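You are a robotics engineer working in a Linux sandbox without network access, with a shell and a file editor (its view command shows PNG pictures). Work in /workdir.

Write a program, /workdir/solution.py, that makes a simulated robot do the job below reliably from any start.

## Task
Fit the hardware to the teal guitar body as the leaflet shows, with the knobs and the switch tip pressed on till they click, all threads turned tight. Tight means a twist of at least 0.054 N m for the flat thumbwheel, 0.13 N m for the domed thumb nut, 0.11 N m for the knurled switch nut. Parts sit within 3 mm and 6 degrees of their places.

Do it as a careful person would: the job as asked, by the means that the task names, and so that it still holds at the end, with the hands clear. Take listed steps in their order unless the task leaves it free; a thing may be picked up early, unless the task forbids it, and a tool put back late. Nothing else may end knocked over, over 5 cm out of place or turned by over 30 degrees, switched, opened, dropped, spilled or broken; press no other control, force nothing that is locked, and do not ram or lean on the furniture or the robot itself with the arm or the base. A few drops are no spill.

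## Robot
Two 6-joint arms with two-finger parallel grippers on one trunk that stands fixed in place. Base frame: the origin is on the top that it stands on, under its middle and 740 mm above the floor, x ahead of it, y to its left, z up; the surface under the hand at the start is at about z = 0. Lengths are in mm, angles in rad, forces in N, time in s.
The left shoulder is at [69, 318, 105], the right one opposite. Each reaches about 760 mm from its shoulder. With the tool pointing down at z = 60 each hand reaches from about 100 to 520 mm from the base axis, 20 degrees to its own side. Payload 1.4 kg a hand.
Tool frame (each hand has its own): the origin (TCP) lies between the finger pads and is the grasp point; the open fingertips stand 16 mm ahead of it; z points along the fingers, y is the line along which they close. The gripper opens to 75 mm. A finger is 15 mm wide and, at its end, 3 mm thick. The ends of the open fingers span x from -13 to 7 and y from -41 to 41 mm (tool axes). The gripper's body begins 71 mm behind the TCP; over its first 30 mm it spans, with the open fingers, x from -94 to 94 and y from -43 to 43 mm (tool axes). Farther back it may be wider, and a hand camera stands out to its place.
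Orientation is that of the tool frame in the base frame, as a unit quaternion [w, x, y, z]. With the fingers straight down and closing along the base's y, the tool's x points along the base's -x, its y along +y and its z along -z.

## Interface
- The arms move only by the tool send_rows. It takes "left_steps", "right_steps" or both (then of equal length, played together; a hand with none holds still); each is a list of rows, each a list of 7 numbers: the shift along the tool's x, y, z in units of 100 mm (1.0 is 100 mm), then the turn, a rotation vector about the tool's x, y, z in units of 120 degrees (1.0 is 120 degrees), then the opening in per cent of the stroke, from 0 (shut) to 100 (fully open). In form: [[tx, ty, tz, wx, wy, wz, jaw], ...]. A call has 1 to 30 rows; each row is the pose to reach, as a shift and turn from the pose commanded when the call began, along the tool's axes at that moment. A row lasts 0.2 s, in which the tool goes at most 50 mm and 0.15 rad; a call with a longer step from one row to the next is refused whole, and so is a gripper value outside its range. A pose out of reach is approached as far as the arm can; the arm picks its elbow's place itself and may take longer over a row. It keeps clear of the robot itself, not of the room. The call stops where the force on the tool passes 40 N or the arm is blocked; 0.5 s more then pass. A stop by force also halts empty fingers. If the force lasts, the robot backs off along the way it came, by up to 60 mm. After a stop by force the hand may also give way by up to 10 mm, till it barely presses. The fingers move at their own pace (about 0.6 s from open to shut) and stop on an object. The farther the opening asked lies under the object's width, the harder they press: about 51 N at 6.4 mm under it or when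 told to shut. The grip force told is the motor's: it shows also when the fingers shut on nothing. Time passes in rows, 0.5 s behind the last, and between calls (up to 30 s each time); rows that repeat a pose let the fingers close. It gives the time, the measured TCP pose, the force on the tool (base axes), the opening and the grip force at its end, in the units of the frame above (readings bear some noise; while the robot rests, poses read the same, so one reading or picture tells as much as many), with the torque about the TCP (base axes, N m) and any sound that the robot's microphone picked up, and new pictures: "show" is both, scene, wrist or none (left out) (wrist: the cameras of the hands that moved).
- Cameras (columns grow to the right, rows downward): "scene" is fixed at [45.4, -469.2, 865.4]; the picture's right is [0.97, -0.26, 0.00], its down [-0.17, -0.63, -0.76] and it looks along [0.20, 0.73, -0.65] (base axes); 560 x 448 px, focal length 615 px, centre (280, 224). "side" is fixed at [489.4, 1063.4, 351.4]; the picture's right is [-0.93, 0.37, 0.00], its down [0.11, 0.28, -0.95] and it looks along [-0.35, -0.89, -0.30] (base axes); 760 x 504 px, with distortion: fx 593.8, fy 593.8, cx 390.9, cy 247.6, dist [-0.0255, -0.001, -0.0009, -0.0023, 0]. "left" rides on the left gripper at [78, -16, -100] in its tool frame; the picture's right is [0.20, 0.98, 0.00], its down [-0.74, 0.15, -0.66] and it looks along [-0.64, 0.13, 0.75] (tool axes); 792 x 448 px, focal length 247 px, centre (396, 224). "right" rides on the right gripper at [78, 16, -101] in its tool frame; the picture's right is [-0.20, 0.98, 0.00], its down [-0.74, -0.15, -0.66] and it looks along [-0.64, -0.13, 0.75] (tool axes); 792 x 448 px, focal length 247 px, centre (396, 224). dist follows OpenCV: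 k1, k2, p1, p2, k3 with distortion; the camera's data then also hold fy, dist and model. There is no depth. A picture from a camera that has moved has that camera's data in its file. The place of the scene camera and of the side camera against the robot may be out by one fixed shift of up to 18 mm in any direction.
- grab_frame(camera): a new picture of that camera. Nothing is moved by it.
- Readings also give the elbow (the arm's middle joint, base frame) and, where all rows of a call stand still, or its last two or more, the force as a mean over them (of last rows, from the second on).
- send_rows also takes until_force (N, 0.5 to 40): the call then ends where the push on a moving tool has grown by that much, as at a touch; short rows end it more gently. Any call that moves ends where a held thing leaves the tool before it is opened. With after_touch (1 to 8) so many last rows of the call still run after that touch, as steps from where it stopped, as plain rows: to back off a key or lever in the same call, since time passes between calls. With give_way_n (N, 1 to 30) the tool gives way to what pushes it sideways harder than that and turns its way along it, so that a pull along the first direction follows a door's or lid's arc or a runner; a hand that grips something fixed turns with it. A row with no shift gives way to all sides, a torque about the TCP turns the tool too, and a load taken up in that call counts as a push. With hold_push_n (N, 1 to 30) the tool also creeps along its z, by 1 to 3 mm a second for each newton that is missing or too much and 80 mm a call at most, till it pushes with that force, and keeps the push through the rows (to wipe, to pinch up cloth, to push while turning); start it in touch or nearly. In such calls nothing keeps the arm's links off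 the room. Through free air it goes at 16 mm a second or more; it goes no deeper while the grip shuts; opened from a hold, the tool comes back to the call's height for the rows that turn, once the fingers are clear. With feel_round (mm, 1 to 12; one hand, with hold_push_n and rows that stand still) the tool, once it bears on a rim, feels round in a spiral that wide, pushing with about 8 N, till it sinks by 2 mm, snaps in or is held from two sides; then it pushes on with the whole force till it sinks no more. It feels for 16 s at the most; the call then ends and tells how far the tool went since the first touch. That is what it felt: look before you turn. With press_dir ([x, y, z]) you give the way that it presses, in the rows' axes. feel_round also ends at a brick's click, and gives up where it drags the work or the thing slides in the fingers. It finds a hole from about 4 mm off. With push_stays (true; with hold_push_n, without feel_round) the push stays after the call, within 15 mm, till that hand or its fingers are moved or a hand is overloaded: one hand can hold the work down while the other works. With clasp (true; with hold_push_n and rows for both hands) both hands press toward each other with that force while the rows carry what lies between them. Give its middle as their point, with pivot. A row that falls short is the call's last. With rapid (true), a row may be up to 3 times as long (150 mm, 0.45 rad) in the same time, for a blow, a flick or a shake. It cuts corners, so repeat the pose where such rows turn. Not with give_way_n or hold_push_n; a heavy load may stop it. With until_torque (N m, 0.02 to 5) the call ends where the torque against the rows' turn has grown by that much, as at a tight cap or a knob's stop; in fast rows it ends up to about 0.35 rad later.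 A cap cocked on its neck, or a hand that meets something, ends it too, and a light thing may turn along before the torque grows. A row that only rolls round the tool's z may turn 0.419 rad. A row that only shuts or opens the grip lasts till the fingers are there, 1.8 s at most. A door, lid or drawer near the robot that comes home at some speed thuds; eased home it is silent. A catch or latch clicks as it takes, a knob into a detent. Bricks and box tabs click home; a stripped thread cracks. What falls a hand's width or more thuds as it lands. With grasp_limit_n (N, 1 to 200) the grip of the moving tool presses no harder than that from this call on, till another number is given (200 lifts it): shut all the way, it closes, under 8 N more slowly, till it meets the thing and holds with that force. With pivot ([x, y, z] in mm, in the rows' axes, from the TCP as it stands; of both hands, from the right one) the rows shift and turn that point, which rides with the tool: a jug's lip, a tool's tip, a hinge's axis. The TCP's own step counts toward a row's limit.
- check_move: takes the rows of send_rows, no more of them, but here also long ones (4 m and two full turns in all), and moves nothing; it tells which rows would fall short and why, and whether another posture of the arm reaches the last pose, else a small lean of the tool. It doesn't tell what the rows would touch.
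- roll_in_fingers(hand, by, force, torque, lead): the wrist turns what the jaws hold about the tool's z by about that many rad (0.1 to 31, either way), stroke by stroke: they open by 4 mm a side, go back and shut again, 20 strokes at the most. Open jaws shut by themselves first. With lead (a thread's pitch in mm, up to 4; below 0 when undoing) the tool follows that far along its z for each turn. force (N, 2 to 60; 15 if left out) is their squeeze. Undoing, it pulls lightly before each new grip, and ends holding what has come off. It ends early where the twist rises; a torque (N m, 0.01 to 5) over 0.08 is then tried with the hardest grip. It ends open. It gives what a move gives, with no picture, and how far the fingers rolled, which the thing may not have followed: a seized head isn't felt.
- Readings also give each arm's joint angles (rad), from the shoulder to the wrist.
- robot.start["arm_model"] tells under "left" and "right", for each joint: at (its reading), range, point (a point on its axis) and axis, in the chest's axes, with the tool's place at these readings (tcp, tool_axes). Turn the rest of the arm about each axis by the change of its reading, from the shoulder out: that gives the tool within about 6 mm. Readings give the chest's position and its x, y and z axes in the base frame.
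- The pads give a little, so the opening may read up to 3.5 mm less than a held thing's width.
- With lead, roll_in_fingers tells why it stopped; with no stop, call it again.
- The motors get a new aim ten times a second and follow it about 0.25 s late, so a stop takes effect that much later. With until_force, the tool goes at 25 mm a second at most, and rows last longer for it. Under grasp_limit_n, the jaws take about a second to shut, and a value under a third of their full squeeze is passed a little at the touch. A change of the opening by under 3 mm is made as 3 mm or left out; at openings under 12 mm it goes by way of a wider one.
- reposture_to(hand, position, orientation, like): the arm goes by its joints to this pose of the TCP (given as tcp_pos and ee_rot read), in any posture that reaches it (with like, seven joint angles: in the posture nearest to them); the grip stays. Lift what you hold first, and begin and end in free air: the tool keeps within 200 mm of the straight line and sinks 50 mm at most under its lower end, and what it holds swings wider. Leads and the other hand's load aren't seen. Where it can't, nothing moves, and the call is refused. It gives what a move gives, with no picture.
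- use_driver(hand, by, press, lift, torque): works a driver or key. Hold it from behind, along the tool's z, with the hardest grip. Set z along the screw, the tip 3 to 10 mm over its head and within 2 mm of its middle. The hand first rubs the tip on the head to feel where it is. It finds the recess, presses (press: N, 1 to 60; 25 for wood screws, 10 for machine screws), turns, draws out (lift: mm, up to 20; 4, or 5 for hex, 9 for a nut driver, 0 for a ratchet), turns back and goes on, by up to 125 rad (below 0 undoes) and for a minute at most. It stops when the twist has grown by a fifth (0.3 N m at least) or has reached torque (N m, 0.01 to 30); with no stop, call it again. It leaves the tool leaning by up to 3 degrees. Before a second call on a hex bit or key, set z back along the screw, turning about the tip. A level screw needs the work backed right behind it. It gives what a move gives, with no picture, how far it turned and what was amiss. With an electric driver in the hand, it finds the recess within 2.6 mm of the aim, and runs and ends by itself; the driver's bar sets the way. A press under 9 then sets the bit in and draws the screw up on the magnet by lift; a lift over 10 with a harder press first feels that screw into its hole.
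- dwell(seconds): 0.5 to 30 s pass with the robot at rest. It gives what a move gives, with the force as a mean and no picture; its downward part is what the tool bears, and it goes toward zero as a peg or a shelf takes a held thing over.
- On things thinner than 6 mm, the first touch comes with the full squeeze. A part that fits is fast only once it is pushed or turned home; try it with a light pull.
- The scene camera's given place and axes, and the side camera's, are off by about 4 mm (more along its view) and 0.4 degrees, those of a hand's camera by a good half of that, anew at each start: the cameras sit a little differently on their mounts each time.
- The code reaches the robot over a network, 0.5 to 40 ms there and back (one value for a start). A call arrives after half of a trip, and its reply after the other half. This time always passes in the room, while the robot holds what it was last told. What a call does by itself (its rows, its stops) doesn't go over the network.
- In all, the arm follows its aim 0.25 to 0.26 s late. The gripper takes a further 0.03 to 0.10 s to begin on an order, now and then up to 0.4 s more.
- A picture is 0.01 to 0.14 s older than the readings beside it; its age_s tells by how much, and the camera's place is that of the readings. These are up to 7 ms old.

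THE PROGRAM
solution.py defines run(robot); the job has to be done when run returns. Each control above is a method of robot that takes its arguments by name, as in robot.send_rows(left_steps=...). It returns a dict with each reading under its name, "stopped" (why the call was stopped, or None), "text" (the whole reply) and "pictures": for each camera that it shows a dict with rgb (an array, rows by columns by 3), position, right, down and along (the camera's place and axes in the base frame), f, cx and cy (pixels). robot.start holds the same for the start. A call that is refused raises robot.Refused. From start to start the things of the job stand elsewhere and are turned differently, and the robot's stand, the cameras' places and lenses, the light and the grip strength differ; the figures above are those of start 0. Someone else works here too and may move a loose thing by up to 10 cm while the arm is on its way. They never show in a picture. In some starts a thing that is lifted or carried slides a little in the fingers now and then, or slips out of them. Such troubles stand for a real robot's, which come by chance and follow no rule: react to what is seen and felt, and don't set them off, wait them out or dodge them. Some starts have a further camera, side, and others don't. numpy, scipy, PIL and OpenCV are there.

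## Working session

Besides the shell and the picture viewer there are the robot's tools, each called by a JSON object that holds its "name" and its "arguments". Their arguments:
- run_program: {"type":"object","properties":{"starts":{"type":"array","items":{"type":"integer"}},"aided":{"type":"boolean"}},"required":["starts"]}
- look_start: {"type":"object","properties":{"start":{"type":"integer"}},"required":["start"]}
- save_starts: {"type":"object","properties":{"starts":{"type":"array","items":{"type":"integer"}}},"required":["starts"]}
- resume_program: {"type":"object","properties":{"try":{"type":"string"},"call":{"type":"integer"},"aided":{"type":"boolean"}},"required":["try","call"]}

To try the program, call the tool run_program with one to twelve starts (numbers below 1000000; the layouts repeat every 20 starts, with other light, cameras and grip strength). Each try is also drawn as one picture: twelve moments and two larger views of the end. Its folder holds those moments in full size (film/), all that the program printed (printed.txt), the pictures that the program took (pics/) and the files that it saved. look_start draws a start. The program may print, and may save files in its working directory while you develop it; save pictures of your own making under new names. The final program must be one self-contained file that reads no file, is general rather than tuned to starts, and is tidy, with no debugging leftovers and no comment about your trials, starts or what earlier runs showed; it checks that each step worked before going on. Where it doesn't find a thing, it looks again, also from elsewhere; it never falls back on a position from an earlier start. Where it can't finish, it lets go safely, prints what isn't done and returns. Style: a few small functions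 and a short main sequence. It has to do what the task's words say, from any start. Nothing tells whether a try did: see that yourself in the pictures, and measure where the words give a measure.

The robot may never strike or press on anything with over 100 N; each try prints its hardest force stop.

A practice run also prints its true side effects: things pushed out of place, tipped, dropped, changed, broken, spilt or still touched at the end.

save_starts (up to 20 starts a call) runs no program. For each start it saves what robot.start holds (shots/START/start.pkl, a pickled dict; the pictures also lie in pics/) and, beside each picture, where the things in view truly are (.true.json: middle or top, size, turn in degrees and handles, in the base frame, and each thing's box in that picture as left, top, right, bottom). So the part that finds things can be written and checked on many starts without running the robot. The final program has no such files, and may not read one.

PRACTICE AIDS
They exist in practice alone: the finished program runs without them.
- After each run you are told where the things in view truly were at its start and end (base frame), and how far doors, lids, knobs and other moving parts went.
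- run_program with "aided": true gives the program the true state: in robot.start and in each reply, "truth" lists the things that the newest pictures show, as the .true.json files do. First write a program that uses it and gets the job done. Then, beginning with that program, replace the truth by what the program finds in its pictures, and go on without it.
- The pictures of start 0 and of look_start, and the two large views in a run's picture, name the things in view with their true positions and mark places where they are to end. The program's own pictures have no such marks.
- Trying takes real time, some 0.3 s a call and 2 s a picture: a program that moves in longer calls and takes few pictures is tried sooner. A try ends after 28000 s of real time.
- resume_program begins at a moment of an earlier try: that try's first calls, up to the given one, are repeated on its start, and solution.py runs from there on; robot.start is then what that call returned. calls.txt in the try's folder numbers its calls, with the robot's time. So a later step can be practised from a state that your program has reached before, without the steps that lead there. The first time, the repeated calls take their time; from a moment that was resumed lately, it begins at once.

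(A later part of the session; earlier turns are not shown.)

```bash
cd /workdir; cat src/10_geometry.py src/20_shapes.py
```

```text
"""Fit the hardware to the teal guitar body, in the order of the leaflet.

Everything is measured with the hand cameras, by fitting the outlines of known
shapes to the edges in a picture. Lengths are in mm and angles in degrees.
"""
import functools
import itertools
from dataclasses import dataclass, field

import cv2
import numpy as np
from scipy import fft

inv, norm, rad = np.linalg.inv, np.linalg.norm, np.radians


class Trouble(Exception):
    """A step did not work out."""


class Lost(Exception):
    """The job cannot be finished."""


# ------------------------------------------------------------------ poses

def twist(x):
    """The pose for a shift and a rotation vector (rad)."""
    pose = np.eye(4)
    pose[:3, :3], pose[:3, 3] = cv2.Rodrigues(np.array(x[3:], float))[0], x[:3]
    return pose


def untwist(pose):
    return np.r_[pose[:3, 3], cv2.Rodrigues(np.ascontiguousarray(pose[:3, :3]))[0].ravel()]


def shift(x=0.0, y=0.0, z=0.0):
    return twist([x, y, z, 0, 0, 0])


def turn(degrees, axis=(0, 0, 1)):
    return twist([0, 0, 0, *rad(degrees) * np.array(axis, float)])


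def apply(pose, points):
    return np.asarray(points) @ pose[:3, :3].T + pose[:3, 3]


def bearing(vector):
    return np.degrees(np.arctan2(vector[1], vector[0]))


def tilt(pose):
    """The angle between a pose's z axis and the vertical."""
    return np.degrees(np.arccos(min(1.0, abs(pose[2, 2]))))


def spread(x, y, z, lean, yaw):
    """Standard deviations of a pose."""
    return np.r_[x, y, z, rad([lean, lean, yaw])]


def span(reach, step=0.5):
    return np.arange(-reach, reach + step / 2, step)


def upright(pose):
    return shift(*pose[:3, 3]) @ turn(bearing(pose[:3, 0]))


def leant(degrees):
    """A hand's pose, tipped back toward its camera."""
    return turn(-degrees, (0, 1, 0))


def line(start, end, step, angle):
    """Poses from one to another, in even steps no longer than so many mm and rad."""
    move = untwist(inv(start) @ end)
    count = int(max(norm(move[:3]) / step, norm(move[3:]) / angle)) + 1
    return [start @ twist(move * k / count) for k in range(1, count + 1)]


# ------------------------------------------------------------------ shapes
# A shape is a list of convex point sets: solids, and flat marks such as holes.
# A part stands on its origin, with its long side along x.

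def disc(radius, z, x=0.0, y=0.0):
    angle = rad(np.arange(0, 360, 12))
    return np.c_[x + radius * np.cos(angle), y + radius * np.sin(angle), np.full(30, z)]


def plate(length, width, z, corner=0.0, x=0.0, y=0.0):
    angle = rad(np.arange(7.5, 360, 15))
    rim = np.c_[np.cos(angle), np.sin(angle)]
    rim = np.sign(rim) * [length / 2 - corner, width / 2 - corner] + corner * rim / rim.max()
    return np.c_[rim + [x, y], np.full(24, z)]


def lathe(profile, x=0.0, y=0.0):
    return np.vstack([disc(radius, z, x, y) for radius, z in profile])


def bar(length, width, foot, top, corner=0.0, bevel=0.0, x=0.0, y=0.0):
    return np.vstack([plate(length - 2 * cut, width - 2 * cut, z, max(corner - cut, 0), x, y)
                      for cut, z in ((0, foot), (0, top - bevel), (bevel, top))])


def peg(radius, foot, top, x, y):
    return lathe([(radius, foot), (radius, top - 1), (radius - 0.8, top)], x, y)


# A hand's frame lies between the fingertips, with z up the fingers and x away from the camera.
TCP = shift(z=15) @ turn(180, (0, 1, 0))
FINGER_CUTS = [(-6.1, 5.6, -0.1, 3.1, 1.0), (-5.9, 24.7, 0.4, 5.8, 22.9), (-6.2, 76.7, 4.3, 28.8, 79.0)]


def fingers(gap):
    """The lower and upper halves of both fingers."""
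    cuts = [np.array([[front, gap / 2 + inner, z], [front, gap / 2 + outer, z], [back, gap / 2 + inner, z]])
            for front, back, inner, outer, z in FINGER_CUTS]
    return [np.vstack(cuts[k:k + 2]) * [1, side, 1] for side in (1, -1) for k in (0, 1)]


# The body's origin is on its top, in the middle of the cavity next to the bridge.
# Its edge is rounded off beyond the outline of the flat top.
BODY_HEIGHT, BODY_ROUNDING = 44.0, 5.0
BODY_OUTLINE = np.float32([
    (-80.2, 153.1), (-104.7, 140.2), (-122.5, 123.8), (-134.9, 104.3), (-141.8, 82.3), (-143, 59.6), (-138.5, 36.4),
    (-128.9, 11.4), (-98.7, -46.1), (-95.2, -56.5), (-93, -68.3), (-93.6, -81.4), (-98.2, -96.6), (-112, -129.9),
    (-116.1, -149.2), (-115.6, -165.1), (-111.4, -181.2), (-104.6, -193.7), (-95.2, -202.1), (-88.1, -203.8),
    (-79.3, -201.1), (-72, -193.7), (-65.9, -182.4), (-55.4, -156), (-49.7, -148.9), (-45.1, -146.6),
    (-37.5, -148.9), (-24.6, -160), (-13.7, -163.3), (-1.9, -163.4), (27.8, -159.9), (44.8, -161.2), (49.2, -162.4),
    (56.3, -174.2), (61.2, -187.7), (70.6, -227.5), (75.7, -239), (86.3, -248.2), (93.1, -250.3), (100.7, -248.7),
    (104.6, -245.4), (112.8, -234.5), (119.2, -214.9), (121.9, -190.8), (120.3, -167.5), (114.8, -144.4),
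    (99.6, -104), (95.2, -86.4), (95, -71.2), (97.9, -56.8), (104.1, -40.6), (128.7, 7.4), (137.4, 29.7),
    (142.8, 51.2), (144.5, 71.9), (143, 91.4), (138.6, 105.5), (132.8, 111.9), (126.7, 113.2), (101.8, 107),
    (90.1, 105.7), (76.6, 108.3), (63.3, 116), (52.1, 125.5), (32.9, 143.8), (22.4, 152), (11.9, 157.7),
    (-0.5, 161.6), (-24.5, 163.7), (-52.3, 160.9)])
BRIDGE_CAVITY, NECK_CAVITY, JACK_CAVITY, SWITCH = (0, 0), (0, -76), (-78, -32), (72, -90)
POSTS, STUDS = [(-37, 46), (37, 46)], [(-41, 88), (41, 88)]
NECK_POTS, TAIL_POTS = [(-110, 26), (-80, 58)], [(-116, 84), (-82, 122)]
CAVITIES = [plate(71.4, 39.4, 0, 0, *BRIDGE_CAVITY), plate(71.4, 39.4, 0, 0, *NECK_CAVITY),
            plate(19.4, 41.4, 0, 0, *JACK_CAVITY), plate(44, 45.2, 0, 0, 0, -135.7)]
PEGS = ([peg(1.9, 1.9, 22.7, *at) for at in POSTS] + [lathe([(5.1, 0), (5.1, 1.9)], *at) for at in POSTS]
        + [peg(2.8, 0, 21.6, *at) for at in STUDS] + [peg(2.9, 2, 11.8, *at) for at in NECK_POTS + TAIL_POTS]
        + [peg(5.7, 0, 11, *SWITCH), peg(1.8, 11, 26.4, *SWITCH)])


# Least and most brightness, warmth and greenness of a finish, against the bench round it.
GOLD, CHROME = ((-9, -9, 0.07), (9, 9, 9)), ((-1, -9, -9), (9, -0.02, 0.04))
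BLACK, CREAM = ((-9, -9, -9), (-0.2, 0.12, 0.05)), ((0.15, -9, -9), (9, 0.07, 0.09))
ORANGE = ((-0.5, 0.3, -9), (9, 9, 9))


@dataclass(eq=False)
class Kind:
    """A kind of part."""
    name: str
    size: tuple     # length, width and height
    finish: tuple
    solids: list    # the outlines that a camera can rely on
    marks: list     # holes and other flat outlines on them
    face: list      # its level outlines as seen from above, all at about one height
    grip: float = 0  # the height at which the fingertips hold it

    shape = property(lambda self: self.solids + self.marks)
    round = property(lambda self: self.size[0] == self.size[1])

    def footprint(self, margin=0.0, z=0.0):
        length, width = np.add(self.size[:2], 2 * margin)
        return plate(length, width, z, width / 2 if self.round else max(margin, 0) + 2)

    def volume(self):
        return np.vstack([self.footprint(), self.footprint(0, self.size[2])])


def poles(z):
    return [disc(2.6, z, x, y) for x in range(-25, 26, 10) for y in (-9, 9)]


def holes(radius, z, apart):
    return [disc(radius, z, x) for x in (-apart / 2, apart / 2)]


def knob(name, finish):
    return Kind(name, (23.6, 23.6, 16), finish, [lathe([(11.8, 0), (11.8, 13), (11.4, 15)])], [disc(7.1, 16)],
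                [disc(11.6, 15), disc(7.1, 15)])


BOBBINS = [bar(68, 18.6, 2.5, 25.3, 8.7, 0.5, 0, y) for y in (-9.2, 9.2)]
JACK = Kind('jack plate', (55, 28, 18), CHROME, [bar(55, 27.3, 12.3, 14.3, 12.3, 0.7)], [disc(3.1, 18)],
            [plate(55, 27.3, 14.3, 12.3), disc(3, 14.3)], grip=10)
GOLD_PICKUP = Kind('gold pickup', (70, 38, 26), GOLD, [bar(70, 37.8, 0, 25, 2.6, 1.5)], poles(25.3),
                   [plate(69, 37, 25, 2), *poles(25)], grip=14)
BLACK_PICKUP = Kind('black pickup', (70, 38, 26), BLACK, [bar(69.6, 37.6, 0, 2.5, 1.5), *BOBBINS], poles(25.7),
                    [plate(68, 37, 25.4, 8.7), *poles(25.4)], grip=14)
WASHER = Kind('washer', (34, 34, 4), CREAM, [lathe([(17.1, 0), (17.1, 4)])], [disc(6.2, 4)], [disc(17, 4), disc(6.2, 4)])
WHEEL = Kind('thumbwheel', (21, 21, 6), GOLD, [lathe([(10.6, 0), (10.6, 5.2), (10, 5.8)])], [disc(2.2, 5.8), disc(10.3, 5.7)],
             [disc(10.5, 5.6), disc(2.1, 5.6)])
RING = Kind('ring', (90, 48, 8), CREAM, [bar(90, 47.8, 0, 7.6, 1.3)], [plate(71.5, 39.3, 7.6)],
            [plate(90, 48, 7.6, 1.3), plate(71.5, 39.3, 7.6)])
NUT = Kind('switch nut', (19.5, 19.5, 6), BLACK, [lathe([(9.7, 0), (9.7, 5.8)])], [], [disc(9.7, 3), disc(5.6, 3)])
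TAILPIECE = Kind('tailpiece', (102, 18, 14), CHROME, [bar(102, 18, 11.5, 14, 7, 2.4)], holes(3.3, 14, 82),
                 [plate(101, 17, 13.5, 7), *holes(3.3, 13.5, 82)])
BRIDGE = Kind('bridge', (90, 14, 13), GOLD, [bar(90, 13.8, 0, 10, 6, 1)], holes(2.3, 10, 74),
              [plate(90, 14, 10, 6), *holes(2.3, 10, 74)])
TIP = Kind('switch tip', (10.4, 10.4, 16), CREAM, [lathe([(5.2, 0), (5.2, 13.2), (3.5, 16)])], [], [disc(5.2, 13)])
DOME = Kind('domed nut', (18, 18, 13), CHROME, [lathe([(9, 0), (9, 9.3)]), lathe([(9, 9.3), (8, 10.6), (5.5, 12), (0.5, 13)])],
            [], [disc(9, 9.5)])
ORANGE_KNOB, BLACK_KNOB = knob('orange knob', ORANGE), knob('black knob', BLACK)


@dataclass(eq=False)
class Step:
    """A part and its place on the body."""
    kind: Kind
    at: tuple
    entry: float        # the height of its foot where it meets its peg or rim
    seat: float         # and where it is home
    yaw: float = 0
    torque: float = 0   # N m that make its thread tight
    clicks: bool = False

    starts_on_top = property(lambda self: self.kind in (NUT, DOME))

    def pose(self, height):
        return shift(*self.at, height) @ turn(self.yaw)


LEAFLET = [Step(JACK, JACK_CAVITY, 0, -12.3, yaw=90), Step(GOLD_PICKUP, BRIDGE_CAVITY, 0, -14),
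           Step(BLACK_PICKUP, NECK_CAVITY, 0, -14),
           Step(WASHER, SWITCH, 11, 0), *[Step(WHEEL, at, 22.7, 1.9, torque=0.054) for at in POSTS],
           *[Step(RING, at, 10, 0) for at in (BRIDGE_CAVITY, NECK_CAVITY)],
           Step(NUT, SWITCH, 11, 4, torque=0.11), Step(TAILPIECE, (0, 88), 21.6, 0), Step(BRIDGE, (0, 46), 22.7, 7.7),
           Step(TIP, SWITCH, 26.4, 15, clicks=True), *[Step(DOME, at, 21.6, 14, torque=0.13) for at in STUDS],
           *[Step(ORANGE_KNOB, at, 11.8, 1, clicks=True) for at in NECK_POTS],
           *[Step(BLACK_KNOB, at, 11.8, 1, clicks=True) for at in TAIL_POTS]]
KINDS = list({step.kind: None for step in LEAFLET})
```

```bash
cd /workdir; cat src/30_vision.py
```

```text
# ------------------------------------------------------------------ fitting shapes to pictures

def teal(colour):
    return (colour[..., 1] - colour[..., 0]) / (colour[..., 1] + colour[..., 0] + 20)


def sample(image, pixels):
    grid = np.asarray(pixels, np.float32).reshape(-1, np.shape(pixels)[-2], 2)
    values = cv2.remap(image, grid, None, cv2.INTER_LINEAR, borderMode=cv2.BORDER_REPLICATE)
    return values.reshape(np.shape(pixels)[:-1] + image.shape[2:])


def tones(colour):
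    """Brightness, warmth (red to blue) and greenness of colours, as logarithms."""
    mix = np.float32([[0.3, 0.5, 0.2], [1, 0, -1], [-0.5, 1, -0.5]])
    return np.log(colour + np.float32(12)) @ mix.T


def grain(image, faint):
    """The direction of the edges in an image, as complex numbers of twice its angle and a size up to 1."""
    down, across = (cv2.Sobel(image, cv2.CV_32F, *order, scale=1 / 8).reshape(*image.shape[:2], -1)
                    for order in ((0, 1), (1, 0)))
    return ((across + 1j * down) ** 2).sum(2) / ((across ** 2 + down ** 2).sum(2) + faint ** 2)


def colour_grain(image):
    return grain(tones(image) * np.float32([1, 1.5, 1.5]), 0.025)


@dataclass
class Fit:
    pose: np.ndarray        # in the camera's frame
    weight: np.ndarray      # what the edges tell about a twist of that pose
    edges: int              # points of the outline that lie on an edge
    support: float          # their share of the visible outline


class View:
    """A picture of a hand camera, with the pose of the camera."""

    def __init__(self, picture, arm):
        self.image = cv2.GaussianBlur(picture['rgb'].astype(np.float32), (0, 0), 0.6)
        self.focal, self.centre = picture['f'], np.array([picture['cx'], picture['cy']]) - 0.5
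        self.joints, self.gap, self.camera = arm.joints, arm.gap, arm.hand @ arm.mount
        self.hidden = np.zeros(self.image.shape[:2], np.uint8)
        self.hidden[300:, 170:620] = 1
        self.hide(fingers(self.gap), inv(arm.mount))

    def grain(self):
        lines = colour_grain(self.image)
        return np.dstack([lines.real, lines.imag])

    def bench_tones(self):
        colours = tones(self.image[:200:4, ::4]).reshape(-1, 3)
        wooden = (colours[:, 1] > 0.1) & (colours[:, 2] < 0.1)
        return np.median(colours[wooden] if wooden.any() else colours, axis=0)

    def project(self, pose, points):
        points = apply(pose, points)
        return points[..., :2] / np.maximum(points[..., 2:], 5) * self.focal + self.centre

    def hull(self, pose, points):
        return cv2.convexHull(np.round(self.project(pose, points)).astype(np.int32))

    def hide(self, shape, pose):
        for solid in shape:
            cv2.fillConvexPoly(self.hidden, self.hull(pose, solid), 1)
            cv2.polylines(self.hidden, [self.hull(pose, solid)], True, 1, 5)

    def shows(self, pixels):
        inside = ((pixels > 3) & (pixels < np.array(self.hidden.shape[::-1]) - 4)).all(-1)
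        column, row = np.moveaxis(np.where(inside[..., None], pixels + 0.5, 0).astype(int), -1, 0)
        return inside & (self.hidden[row, column] == 0)

    def rim(self, pose):
        """Points at which the sight passes over the body's far edge, and their outward normals in the picture."""
        sides = np.roll(BODY_OUTLINE, -1, 0) - BODY_OUTLINE
        k, share = np.array([(k, at / length) for k, length in enumerate(norm(sides, axis=1))
                             for at in np.arange(1.5, length, 3)]).T
        along = np.c_[sides, 0 * sides[:, 0]][k.astype(int)]
        centres = np.c_[BODY_OUTLINE[k.astype(int)], 0 * k - BODY_ROUNDING - 0.25] + share[:, None] * along
        outward = np.cross(along, inv(pose)[:3, 3] - centres)
        outward /= norm(outward, axis=1)[:, None]
        points, normals = centres + BODY_ROUNDING * outward, outward @ pose[:2, :3].T
        far = (outward[:, 2] > 0.05) & (apply(pose, points)[:, 2] > 30)
        return np.c_[points, normals / norm(normals, axis=1)[:, None], 0 * k][far]

    def outline(self, shape, pose, screens=(), of_body=False):
        """Visible points on a shape's outlines, and their outward normals in the picture."""
        heights = np.full(self.hidden.shape, -1e3, np.float32)
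        for solid in sorted([*shape, *screens], key=lambda points: points[:, 2].max()):
            if np.ptp(solid[:, 2]) > 0 and apply(pose, solid)[:, 2].min() > 10:
                cv2.fillConvexPoly(heights, self.hull(pose, solid), solid[:, 2].max())
        found = [self.rim(pose) if of_body else np.zeros((0, 6))]
        for solid in shape:
            if apply(pose, solid)[:, 2].min() > 10:
                pixels = self.project(pose, solid)
                start = cv2.convexHull(pixels.astype(np.float32), returnPoints=False).ravel()
                end = np.roll(start, -1)
                side = pixels[end] - pixels[start]
                length = norm(side, axis=1) + 1e-9
                along = np.arange(1, min(length.sum(), 3000), 2.0)
                k = np.searchsorted(np.cumsum(length), along)
                share = 1 - (np.cumsum(length)[k] - along) / length[k]
                points = solid[start[k]] + share[:, None] * (solid[end[k]] - solid[start[k]])
                normals = side[k, ::-1] * [1, -1] / length[k, None]
                found.append(np.c_[points, normals, np.full(len(k), solid[:, 2].max())])
        points, normals, top = np.split(np.vstack(found), [3, 5], axis=1)
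        pixels = self.project(pose, points)
        seen = np.flatnonzero(self.shows(pixels))
        outer, inner = (heights[tuple(np.round(pixels[seen] + step * normals[seen]).astype(int).T[::-1])]
                        for step in (2.5, -1.5))
        seen = seen[(outer < points[seen, 2] + 0.5) & (inner < top[seen, 0] + 0.1)]
        return points[seen], normals[seen]

    def edges(self, pixels, normals, reach, on_teal):
        """How far along each normal the likeliest edge lies, and how strong it is."""
        steps = np.arange(-reach - 3, reach + 3.1, 0.5)
        line, across = pixels[:, None] + steps[:, None] * normals[:, None], normals[:, None, ::-1] * [1, -1]
        colours = sum(sample(self.image, line + side * across) for side in (-1, 0, 1)) / 3
        slope = norm(colours[:, 6:-4] - colours[:, 4:-6], axis=2)
        inner, outer, steps = colours[:, 1:-9], colours[:, 9:-1], steps[5:-5]
        strength = slope / np.sqrt(20 + (inner + outer).mean(2) / 2)
        inner, outer = teal(inner[on_teal]), teal(outer[on_teal])
        strength[on_teal] *= np.clip([(outer - inner) / 0.15, outer / 0.1 + 0.5, (0.12 - inner) / 0.1], 0, 1).prod(0)
        peaks = (slope[:, 1:-1] >= slope[:, 2:]) & (slope[:, 1:-1] > slope[:, :-2])
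        strength = strength[:, 1:-1] * peaks * np.exp(-(steps[1:-1] / reach) ** 2)
        row, best = np.arange(len(pixels)), strength.argmax(1)
        left, middle, right = (slope[row, best + k] for k in range(3))
        return steps[best + 1] + 0.25 * (left - right) / np.minimum(left - 2 * middle + right, -1e-6), strength[row, best]

    def fit(self, shape, guess, doubt, reaches=(4, 3, 2, 2), screens=(), of_body=False, start=None):
        """Move a shape from a guessed pose, no further than doubt suggests, onto the picture's edges."""
        pose = guess if start is None else start
        for reach in reaches:
            points, normals = self.outline(shape, pose, screens, of_body)
            if len(points) < 6:
                return Fit(pose, np.zeros((6, 6)), 0, 0.0)
            pixels = self.project(pose, points)
            offset, strength = self.edges(pixels, normals, reach, of_body & (points[:, 2] >= 0))
            goal, trust = (pixels * normals).sum(1) + offset, np.clip(strength / 0.6 - 0.5, 0, 1)
            for _ in range(3):
                seen = apply(pose, points)
                error = goal - (self.project(pose, points) * normals).sum(1)
                pull = np.c_[normals, -(normals * seen[:, :2]).sum(1) / seen[:, 2]] * self.focal / seen[:, 2:]
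                pull = pull @ pose[:3, :3]
                slopes = np.c_[pull, np.cross(points, pull)]
                weights = trust / (1 + (4 * error / reach) ** 2) / (reach / 2) ** 2
                weight = slopes.T @ (slopes * weights[:, None])
                away = untwist(inv(guess) @ pose) / doubt ** 2
                pose = pose @ twist(np.linalg.solve(weight + np.diag(doubt ** -2), slopes.T @ (weights * error) - away))
        hits = trust * (abs(error) < 0.9)
        return Fit(pose, weight, int(hits.sum()), hits.mean())

    def agreement(self, shape, pose, screens=()):
        """How well the picture's edges run along each point of a shape's outlines, from -1 to 1."""
        points, normals = self.outline(shape, pose, screens)
        if len(points) < 4:
            return np.zeros(1)
        pixels, expected = self.project(pose, points), (normals @ [1, -1j]) ** 2
        return np.max([(sample(self.grain, pixels + side * normals) @ [1, 1j] * expected).real for side in (-0.5, 0.5)], 0)

    def snap(self, kind, pose, xs, ys):
        """A part's pose, shifted within its own plane to where its outlines best match the picture."""
        points, normals = self.outline(kind.shape, pose)
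        if len(points) < 4:
            return pose
        shifts = np.array(list(itertools.product(xs, ys, [0])))
        pixels = self.project(pose, points + shifts[:, None])
        match = (sample(self.grain, pixels) @ [1, 1j] * (normals @ [1, -1j]) ** 2).real * self.shows(pixels)
        return pose @ shift(*shifts[match.mean(1).argmax()])

    def likeness(self, kind, pose):
        """How much a part at a pose looks like the picture, up to 1."""
        whole = self.agreement(kind.shape, pose).mean()
        return min(whole, self.agreement(kind.marks, pose, kind.solids).mean() + 0.25) if kind.marks else whole

    def from_above(self, plane, xs, ys):
        """The picture, redrawn on a grid in a plane; and where that is seen."""
        grid = np.stack(np.broadcast_arrays(xs[:, None], ys[None], 0), -1)
        pixels = self.project(inv(self.camera) @ plane, grid)
        return sample(self.image, pixels), self.shows(pixels)
```

```bash
cd /workdir; cat src/40_arm.py
```

```text
# ------------------------------------------------------------------ arms

JOINTS = [0, 1, 3, 4, 5, 6]
STROKE = 75.0
ROW_UNITS = np.r_[[100] * 3, rad([120] * 3)]
TRAVEL_HEIGHT, HOVER = 110.0, 36.0
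LINK_MASSES = np.array([0, 1.5, 1.0, 0.5, 0.4, 0.8])
# Joint offsets, sag per N m, the hand's seat and the arm's foot, as far as they are likely to be off.
LIKELY_ERRORS = np.r_[rad([2] * 6), rad([0.3] * 6), spread(0.5, 0.5, 0.5, 0.3, 0.3), spread(0.5, 0.5, 0.5, 0.1, 0.1)]


def squared(pose):
    """The pose with exactly square axes."""
    left, _, right = np.linalg.svd(pose[:3, :3])
    return np.block([[left @ right, pose[:3, 3:]], [pose[3]]])


class Arm:
    """One arm. Its poses are true ones: the errors of its readings are allowed for."""

    def __init__(self, robot, side):
        self.robot, self.side, self.reply = robot, side, robot.start
        model, chest = robot.start['arm_model'][side], np.array(robot.start['chest position'])
        self.zero, self.limits, self.pivots, self.axes = (np.array(model[key], float)[JOINTS]
                                                          for key in ('at', 'range', 'point', 'axis'))
        self.pivots += chest
        self.flange = shift(*model['tcp'] + chest)
        self.flange[:3, :3] = np.transpose(model['tool_axes'])
        self.flange = squared(self.flange) @ inv(TCP)
        picture = robot.start['pictures'][side]
        camera = shift(*picture['position'])
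        camera[:3, :3] = np.c_[picture['right'], picture['down'], picture['along']]
        self.mount = inv(self.reading) @ squared(camera)
        self.errors = np.zeros(len(LIKELY_ERRORS))
        self.opening, self.partner, self.clicked = STROKE, None, False
        self.table = 0.0    # the height at which its fingertips meet the bench
        self.berth = 12.0   # how far it keeps its hand from where it would meet its own foot
        self.load = None    # the part that it holds, in the hand's frame

    joints = property(lambda self: np.array(self.reply[self.side + '_joint angles'])[JOINTS])
    gap = property(lambda self: self.reply[self.side + '_finger_gap'])
    force = property(lambda self: np.array(self.reply[self.side + '_contact_force']))
    reading = property(lambda self: self.chain(self.joints)[0])
    hand = property(lambda self: self.hand_at(self.joints))
    foot = property(lambda self: self.pivots[0, :2])

    def chain(self, joints):
        """The hand's pose, the joints' axes and points on them, as the robot reckons them."""
        pose, axes, pivots = np.eye(4), [], []
        for angle, axis, pivot in zip(joints - self.zero, self.axes, self.pivots):
            axes.append(pose[:3, :3] @ axis)
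            pivots.append(apply(pose, pivot))
            step = twist([0, 0, 0, *axis * angle])
            step[:3, 3] = pivot - step[:3, :3] @ pivot
            pose = pose @ step
        return pose @ self.flange, np.array(axes), np.array(pivots)

    def hand_at(self, joints):
        offsets, sag, seat, foot = self.errors.reshape(4, 6)
        pose, axes, pivots = self.chain(joints)
        centres = (pivots + np.vstack([pivots[1:], apply(pose, [-10, 0, 75])])) / 2
        levers = np.triu(np.ones((6, 6))) * LINK_MASSES
        moments = levers @ centres - levers.sum(1)[:, None] * pivots
        torques = (axes * np.cross(moments, [0, 0, -9.81e-3])).sum(1)
        pose = self.chain(joints + offsets + sag * torques)[0] @ twist(seat)
        return shift(*self.foot) @ twist(foot) @ shift(*-self.foot) @ pose

    def joints_for(self, goal, margin=0.0):
        """Joint readings that put the hand at a pose, or None if it is out of reach."""
        if norm(goal[:2, 3] - self.foot) > 680:
            return None
        out = bearing(goal[:2, 3] - self.foot)
        roll = (bearing(goal[:3, 0]) - out + 180) % 360 - 180
        joints = np.array([rad(out) * self.axes[0, 2], 0.5, 1.4, 1.2, 1.57, rad(roll) * np.sign(self.axes[5, 2])])
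        for _ in range(25):
            pose, (_, axes, pivots) = self.hand_at(joints), self.chain(joints)
            error = np.r_[goal[:3, 3] - pose[:3, 3], 200 * untwist(goal @ inv(pose))[3:]]
            if norm(error) < 0.05:
                inside = (joints > self.limits[:, 0] + margin) & (joints < self.limits[:, 1] - margin)
                return joints if inside.all() and joints[2] > 0.25 else None
            slopes = np.c_[np.cross(axes, pose[:3, 3] - pivots), 200 * axes].T
            step = np.linalg.solve(slopes.T @ slopes + 10 * np.eye(6), slopes.T @ error)
            joints = joints + step / max(1, abs(step).max() / 0.4)
        return None

    def leaning(self, goal, degrees):
        """The pose leant outward, about its own origin, by so many degrees."""
        out = rad(bearing(goal[:2, 3] - self.foot))
        return shift(*goal[:3, 3]) @ turn(degrees, (np.sin(out), -np.cos(out), 0)) @ shift(*-goal[:3, 3]) @ goal

    def rows(self, start, poses):
        return [[*map(float, untwist(inv(start @ TCP) @ pose @ TCP) / ROW_UNITS), self.opening / STROKE * 100]
                for pose in poses]

    def play(self, waypoints, step=47, **options):
        """Command straight lines through poses, given as the robot reckons them, in rows no longer than step.
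        The arm keeps its present lag."""
        poses = [self.reading]
        for waypoint in waypoints:
            poses += line(poses[-1], waypoint, step, 0.42 if options.get('rapid') else 0.14)
        for first in range(0, len(poses) - 1, 30):
            rows = self.rows(poses[first], poses[first + 1:first + 31])
            self.reply = self.robot.send_rows(**{self.side + '_steps': rows}, **options)
            self.clicked |= any(sound in self.reply['text'] for sound in ('snap', 'click'))
            if self.reply['stopped'] and 'until_torque' in options and 'torque' in self.reply['stopped']:
                return
            if self.reply['stopped']:
                raise Trouble(f"the {self.side} hand {self.reply['stopped']}")
            if 'would meet' in self.reply['text']:
                self.berth += 6
                raise Trouble(f'the robot is in the way of its {self.side} hand')

    def solve(self, goal):
        joints = self.joints_for(goal, -0.2)
        if joints is None:
            raise Trouble('a pose is out of reach')
        return joints

    def reckoned(self, goal):
        return self.chain(self.solve(goal))[0]

    def move(self, *goals, step=30, **options):
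        """Go through poses in straight lines."""
        self.play([self.reckoned(goal) for goal in goals], step, **options)

    def slant(self, goal):
        """A small turn of every joint that raises the hand 9 mm over a pose, and tilts it as little as that allows."""
        joints = self.solve(goal)
        pose, axes, pivots = self.chain(joints)
        tilts = np.array(list(itertools.product(span(4), repeat=3)))
        slopes = np.c_[np.cross(axes, pose[:3, 3] - pivots), axes].T
        turns = np.linalg.solve(slopes, np.c_[np.zeros_like(tilts) + [0, 0, 9], rad(tilts)].T).T
        beyond = np.maximum(self.limits[:, 0] - joints - 3 * turns, joints + 3 * turns - self.limits[:, 1]).max(1)
        merit = np.minimum(np.degrees(abs(turns)).min(1), 0.8) - norm(tilts, axis=1) / 20 - 9 * np.maximum(beyond + 0.02, 0)
        return turns[merit.argmax()]

    def steer(self, aim, sight):
        """Come down on a pose from above. Every joint keeps turning one way, so that its friction stays the same,
        and the aim is corrected by sight on the way."""
        slant = self.slant(aim())
        self.swing(self.solve(aim()) + 3 * slant)
        for share, rows in ((2, 2), (1, 4), (0.35, 4), (0, 3)):
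            route = np.linspace(self.joints, self.solve(aim()) + share * slant, rows + 1)
            self.play([self.chain(joints)[0] for joints in route[1:]])
            if 0 < share < 2:
                sight()
        log('    off', show(inv(aim()) @ self.hand))

    def allows(self, goal):
        """Whether the robot would come down on a pose, and on one a little nearer to the arm's foot."""
        nearer = shift(*(self.foot - goal[:2, 3]) * self.berth / norm(self.foot - goal[:2, 3])) @ goal
        try:
            route = [*np.linspace(self.over(self.hand), self.over(goal), 6),
                     *(self.solve(shift(z=height) @ pose) for pose, height in
                       ((goal, HOVER), (goal, 0), (nearer, 0), (nearer, HOVER)))]
            rows = self.rows(self.reading, [self.chain(joints)[0] for joints in route])
            text = self.robot.check_move(**{self.side + '_steps': rows})['text']
        except (Trouble, self.robot.Refused):
            return False
        if 'every row' not in text: log('    check', text[:110])
        return 'every row is in reach' in text or 'the other arm' in text

    def set_fingers(self, opening):
        self.opening = opening
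        self.play([self.reading])

    def bearing_down(self, force):
        return dict(hold_push_n=force, press_dir=(-(self.hand @ TCP)[2, :3]).tolist())

    def press(self, force, rows):
        """Sink till the hand bears down with a force."""
        self.play([self.reading] * rows, **self.bearing_down(force))

    def swing(self, joints):
        """Go by the joints, without dipping on the way."""
        start, poses = self.joints, [self.reading]
        low, high = self.chain(start)[0], self.chain(joints)[0]
        route = []
        for share in np.linspace(0, 1, 121)[1:]:
            between = start + share * (joints - start)
            pose = self.chain(between)[0]
            dip = low[2, 3] + share * (high[2, 3] - low[2, 3]) - pose[2, 3]
            between[1] -= max(dip, 0) / max(norm(pose[:2, 3] - self.foot), 150)
            route.append(self.chain(between)[0])
        for pose, following in zip(route, route[1:]):
            if len(line(poses[-1], following, 45, 0.138)) > 1:
                poses.append(pose)
        self.play(poses[1:] + [high])

    def lift(self, height):
        self.swing(self.aloft(shift(z=height) @ self.hand))

    def rise(self):
        if self.hand[2, 3] < HOVER - 10:
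            self.lift(HOVER - self.hand[2, 3])
        if self.hand[2, 3] < TRAVEL_HEIGHT - 10:
            self.swing(self.over(self.hand))

    def park(self):
        """Leave the middle of the bench to the other arm."""
        if self.hand[1, 3] / self.foot[1] < 0.85:
            self.rise()
            self.swing(self.aloft(shift(*self.foot + [280, 0], TRAVEL_HEIGHT)))

    def travel(self, joints):
        """Swing through free air, with the other arm out of the way."""
        self.partner.park()
        self.rise()
        self.swing(joints)

    def over(self, goal):
        """Joints for travelling over a pose, or beside it if it is close to the arm's foot."""
        out = goal[:2, 3] - self.foot
        return self.aloft(shift(*out * max(0, 200 / norm(out) - 1), TRAVEL_HEIGHT - goal[2, 3]) @ goal)

    def go_over(self, goal):
        self.travel(self.over(goal))

    def aloft(self, goal):
        """Joints that hold the hand at or over a pose, leaning as much as that takes."""
        for lean in [*range(0, 50, 4), *range(-4, -30, -4)]:
            joints = self.joints_for(self.leaning(goal, lean), 0.04)
            if joints is not None:
                return joints
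        raise Trouble('a pose is out of reach')

    def look(self):
        return View(self.robot.grab_frame(camera=self.side)['pictures'][self.side], self)
```

```bash
cd /workdir; cat src/50_body.py src/60_parts.py
```

```text
# ------------------------------------------------------------------ the body, and calibration by it

def spot_body(view):
    """A rough pose of the body, from the shape of its teal top."""
    xs, ys = np.arange(0, 760, 2.0), np.arange(-560, 560, 2.0)
    colour, seen = view.from_above(shift(z=BODY_HEIGHT), xs, ys)
    top = (np.clip(teal(colour) / 0.1, -1, 1) * seen).astype(np.float32)
    best = (-1, None)
    for yaw in range(-42, 43, 6):
        outlines = [np.round(outline[:, :2] @ turn(yaw)[1::-1, :2].T / 2 + 145).astype(np.int32)
                    for outline in (BODY_OUTLINE, *CAVITIES)]
        inside = cv2.fillPoly(np.zeros((291, 291), np.uint8), outlines, 1)
        bands = cv2.dilate(inside, np.ones((15, 15))) - cv2.erode(inside, np.ones((15, 15)))
        match = cv2.filter2D(top, -1, np.float32(bands * (2.0 * inside - 1) / bands.sum()))
        i, j = np.unravel_index(match.argmax(), match.shape)
        best = max(best, (match[i, j], shift(xs[i], ys[j], BODY_HEIGHT) @ turn(yaw)), key=lambda pair: pair[0])
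    return best[1]


def fit_body(view, rough, screens=()):
    guess, doubt = inv(view.camera) @ rough, spread(15, 15, 15, 5, 5)
    first = view.fit(CAVITIES, guess, doubt, (12, 9, 7, 5, 4), [*PEGS, *screens], True)
    return view.fit(CAVITIES + PEGS, guess, doubt, (4, 3, 3, 2, 2), screens, True, first.pose)


def seat_camera(arm, views):
    """Find where the camera sits on the hand, from the fingers in its pictures."""
    mounts = []
    for view in views:
        masked, view.hidden = view.hidden, np.zeros_like(view.hidden)
        view.hidden[270:] = 1
        fit = view.fit(fingers(view.gap), inv(arm.mount), spread(3, 3, 3, 0.01, 0.01), (8, 6, 4, 3, 2, 2))
        mounts.append(inv(fit.pose)[:3, 3])
        view.hidden = masked
    arm.mount[:3, 3] = np.median(mounts, axis=0)


def calibrate(arms, sights, body):
    """Find the arms' errors and the body's pose, from (arm, view, fit) of the body."""
    def unpack(values):
        for arm, errors in zip(arms, values[4:].reshape(len(arms), -1)):
            arm.errors = errors * LIKELY_ERRORS
        return shift(values[0], values[1], BODY_HEIGHT + values[2]) @ turn(values[3])

    def misfits(values):
        placed = unpack(values)
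        return np.array([scale @ untwist(inv(fit.pose) @ inv(arm.hand_at(view.joints) @ arm.mount) @ placed)
                         for (arm, view, fit), scale in zip(sights, scales)])

    play = np.diag(spread(0.7, 0.7, 0.7, 0.2, 0.2) ** 2)
    scales = [inv(np.linalg.cholesky(play + inv(fit.weight + 1e-6 * np.eye(6)))) for _, _, fit in sights]
    values = np.r_[body[:2, 3], 0, bearing(body[:3, 0]), np.zeros(len(arms) * len(LIKELY_ERRORS))]
    prior = np.r_[0, 0, 1, 0, np.ones(len(values) - 4)]
    for tolerance in (1000, 30, 8, 4):
        misfit = misfits(values)
        slopes = np.array([(misfits(values + step) - misfit).ravel() * 100 for step in np.eye(len(values)) / 100])
        weights = np.repeat(1 / (1 + (norm(misfit, axis=1) / tolerance) ** 2), 6)
        values -= np.linalg.solve(slopes * weights @ slopes.T + np.diag(prior), slopes * weights @ misfit.ravel() + prior * values)
    return unpack(values)


def look_from(arm, radius, out, roll, height=TRAVEL_HEIGHT + 10):
    """A view from a place given by its distance and direction from the arm's foot."""
    arm.travel(arm.aloft(shift(*arm.foot, height) @ turn(out) @ shift(radius) @ turn(roll)))
    return arm.look()


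def sight_body(view):
    fit = fit_body(view, spot_body(view))
    return fit if fit.support > 0.6 and fit.edges > 200 else None


def find_body(arms):
    """Look for the body with one hand after the other, and return its rough pose."""
    for out, arm in itertools.product((-40, -10, -65), arms):
        view = look_from(arm, 270, out * np.sign(arm.foot[1]), 0)
        fit = sight_body(view)
        if fit:
            return view.camera @ fit.pose
    raise Trouble('the teal body was not found')


def study_body(arms, body):
    """Look at the body from several sides with each hand, and calibrate the arms by it."""
    sights = []
    for arm in arms:
        middle, views = apply(body, [-10, -10, 0])[:2] - arm.foot, []
        for roll, back in ((-95, 30), (-50, 40), (0, 130), (0, 20), (50, 40), (95, 30)):
            place = middle - apply(turn(bearing(middle) + roll), [back, 0, 0])[:2]
            views.append(look_from(arm, min(norm(place), 460), bearing(place), roll))
        seat_camera(arm, views)
        fits = [(arm, view, sight_body(view)) for view in views]
        sights += [sight for sight in fits if sight[2]]
    return calibrate(arms, sights, body)


# ------------------------------------------------------------------ finding loose parts

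CELL = 1.25


@functools.lru_cache(None)
def stencil(kind, yaw):
    """The grain of a part's face."""
    half = int(np.hypot(*kind.size[:2]) / 2 / CELL) + 4
    image = np.zeros((4 * (2 * half + 1),) * 2, np.float32)
    for k, outline in enumerate(kind.face):
        corners = (apply(turn(yaw), outline)[:, 1::-1] / CELL + half) * 4 + 1.5
        cv2.fillConvexPoly(image, np.round(corners * 16).astype(np.int32), 0 if k else 1, shift=4)
    lines = grain(cv2.resize(cv2.GaussianBlur(image, (0, 0), 1.5), None, fx=0.25, fy=0.25, interpolation=cv2.INTER_AREA), 0.3)
    return lines / abs(lines).sum()


def likely_places(view, kind, area, reach):
    """Poses within reach of a level frame's origin at which a kind's face matches the view best."""
    xs, ys = (span(half, CELL) for half in reach)
    colour, seen = view.from_above(area @ shift(z=kind.face[0][0, 2]), xs, ys)
    lines = colour_grain(colour) * cv2.erode(seen.astype(np.uint8), np.ones((3, 3)))
    yaws = [0] if kind.round else range(0, 180, 4)
    size = [cv2.getOptimalDFTSize(n) for n in lines.shape]
    spectrum, matches = fft.fft2(lines.astype(np.complex64), size), []
    for yaw in yaws:
        half = len(stencil(kind, yaw)) // 2
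        match = fft.ifft2(spectrum * fft.fft2(stencil(kind, yaw).astype(np.complex64), size).conj()).real
        matches.append(np.roll(match, (half, half), (0, 1))[:len(xs), :len(ys)])
    best, which = np.max(matches, axis=0), np.argmax(matches, axis=0)
    peaks = np.argwhere((best == cv2.dilate(best, np.ones((9, 9)))) & (best > 0.4))
    peaks = sorted(peaks, key=lambda peak: -best[tuple(peak)])[:12 if kind.round else 5]
    return [area @ shift(xs[i], ys[j]) @ turn(yaws[which[i, j]]) for i, j in peaks]


@dataclass(eq=False)
class Part:
    kind: Kind
    pose: np.ndarray
    score: float = 1.0

    place = property(lambda self: self.pose[:2, 3])
    top = property(lambda self: self.pose[2, 3] + self.kind.size[2])
    shape = property(lambda self: [apply(self.pose, solid) for solid in self.kind.shape])

    def distance(self, points):
        """How far points lie from it, as seen from above."""
        local = abs(apply(inv(self.pose), points)[..., :2])
        half = np.array(self.kind.size[:2]) / 2
        return norm(local, axis=-1) - half[0] if self.kind.round else norm(np.maximum(local - half, 0), axis=-1)


def has_finish(view, kind, pose):
    """Whether a thing has a part's colour, and bare bench round it."""
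    height = kind.face[0][0, 2]
    rim = kind.footprint(4)
    rim[:, 2] = np.where(rim[:, :2] @ inv(pose)[:2, 3] < 0, height, 0)
    face = kind.face[0] * [*(1 - 3.6 / np.ptp(kind.face[0], axis=0)[:2]), 1]
    rim, face = (view.project(pose, np.vstack([loop, (loop + np.roll(loop, 1, 0)) / 2])) for loop in (rim, face))
    if view.shows(face).mean() < 0.7 or view.shows(rim).mean() < 0.3:
        return False
    rim, face = (tones(sample(view.image, pixels[view.shows(pixels)])) for pixels in (rim, face))
    contrast = np.median(face, 0) - np.median(rim, 0)
    wooden = (abs(rim - view.bench_tones) < [0.8, 0.3, 0.09]).all(1).mean()
    return wooden > 0.6 and (contrast > kind.finish[0]).all() and (contrast < kind.finish[1]).all()


def matches(view, kind, area, reach):
    """Things in an area that have the outlines of a kind of part."""
    for rough in likely_places(view, kind, area, reach):
        pose = view.fit(kind.shape, inv(view.camera) @ rough, spread(2, 2, 0.7, 0.2, 2), (3, 2, 2)).pose
        yield Part(kind, view.camera @ pose, view.likeness(kind, pose))


def parts_in(view, kinds):
    """The parts that a view shows standing on the bench."""
    area = shift(*view.camera[:2, 3]) @ turn(bearing(view.camera[:3, 2])) @ shift(150)
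    return [part for kind in kinds for part in matches(view, kind, area, (160, 280))
            if part.score > 0.62 and has_finish(view, kind, inv(view.camera) @ part.pose)]


def sift(sightings):
    """One part for each thing that was seen, the likeliest first. Big parts rule out small ones in their place."""
    def evidence(part):
        return sum(other.score ** 8 for other in sightings
                   if other.kind is part.kind and norm(other.place - part.place) < 12) ** 0.125 + part.score

    parts = []
    for part in sorted(sightings, key=lambda part: -evidence(part) - 0.2 * np.log(np.prod(part.kind.size))):
        if all(other.distance(part.pose[:3, 3]) > 8 and part.distance(other.pose[:3, 3]) > 8 for other in parts):
            parts.append(part)
    return sorted(parts, key=lambda part: -evidence(part))
```

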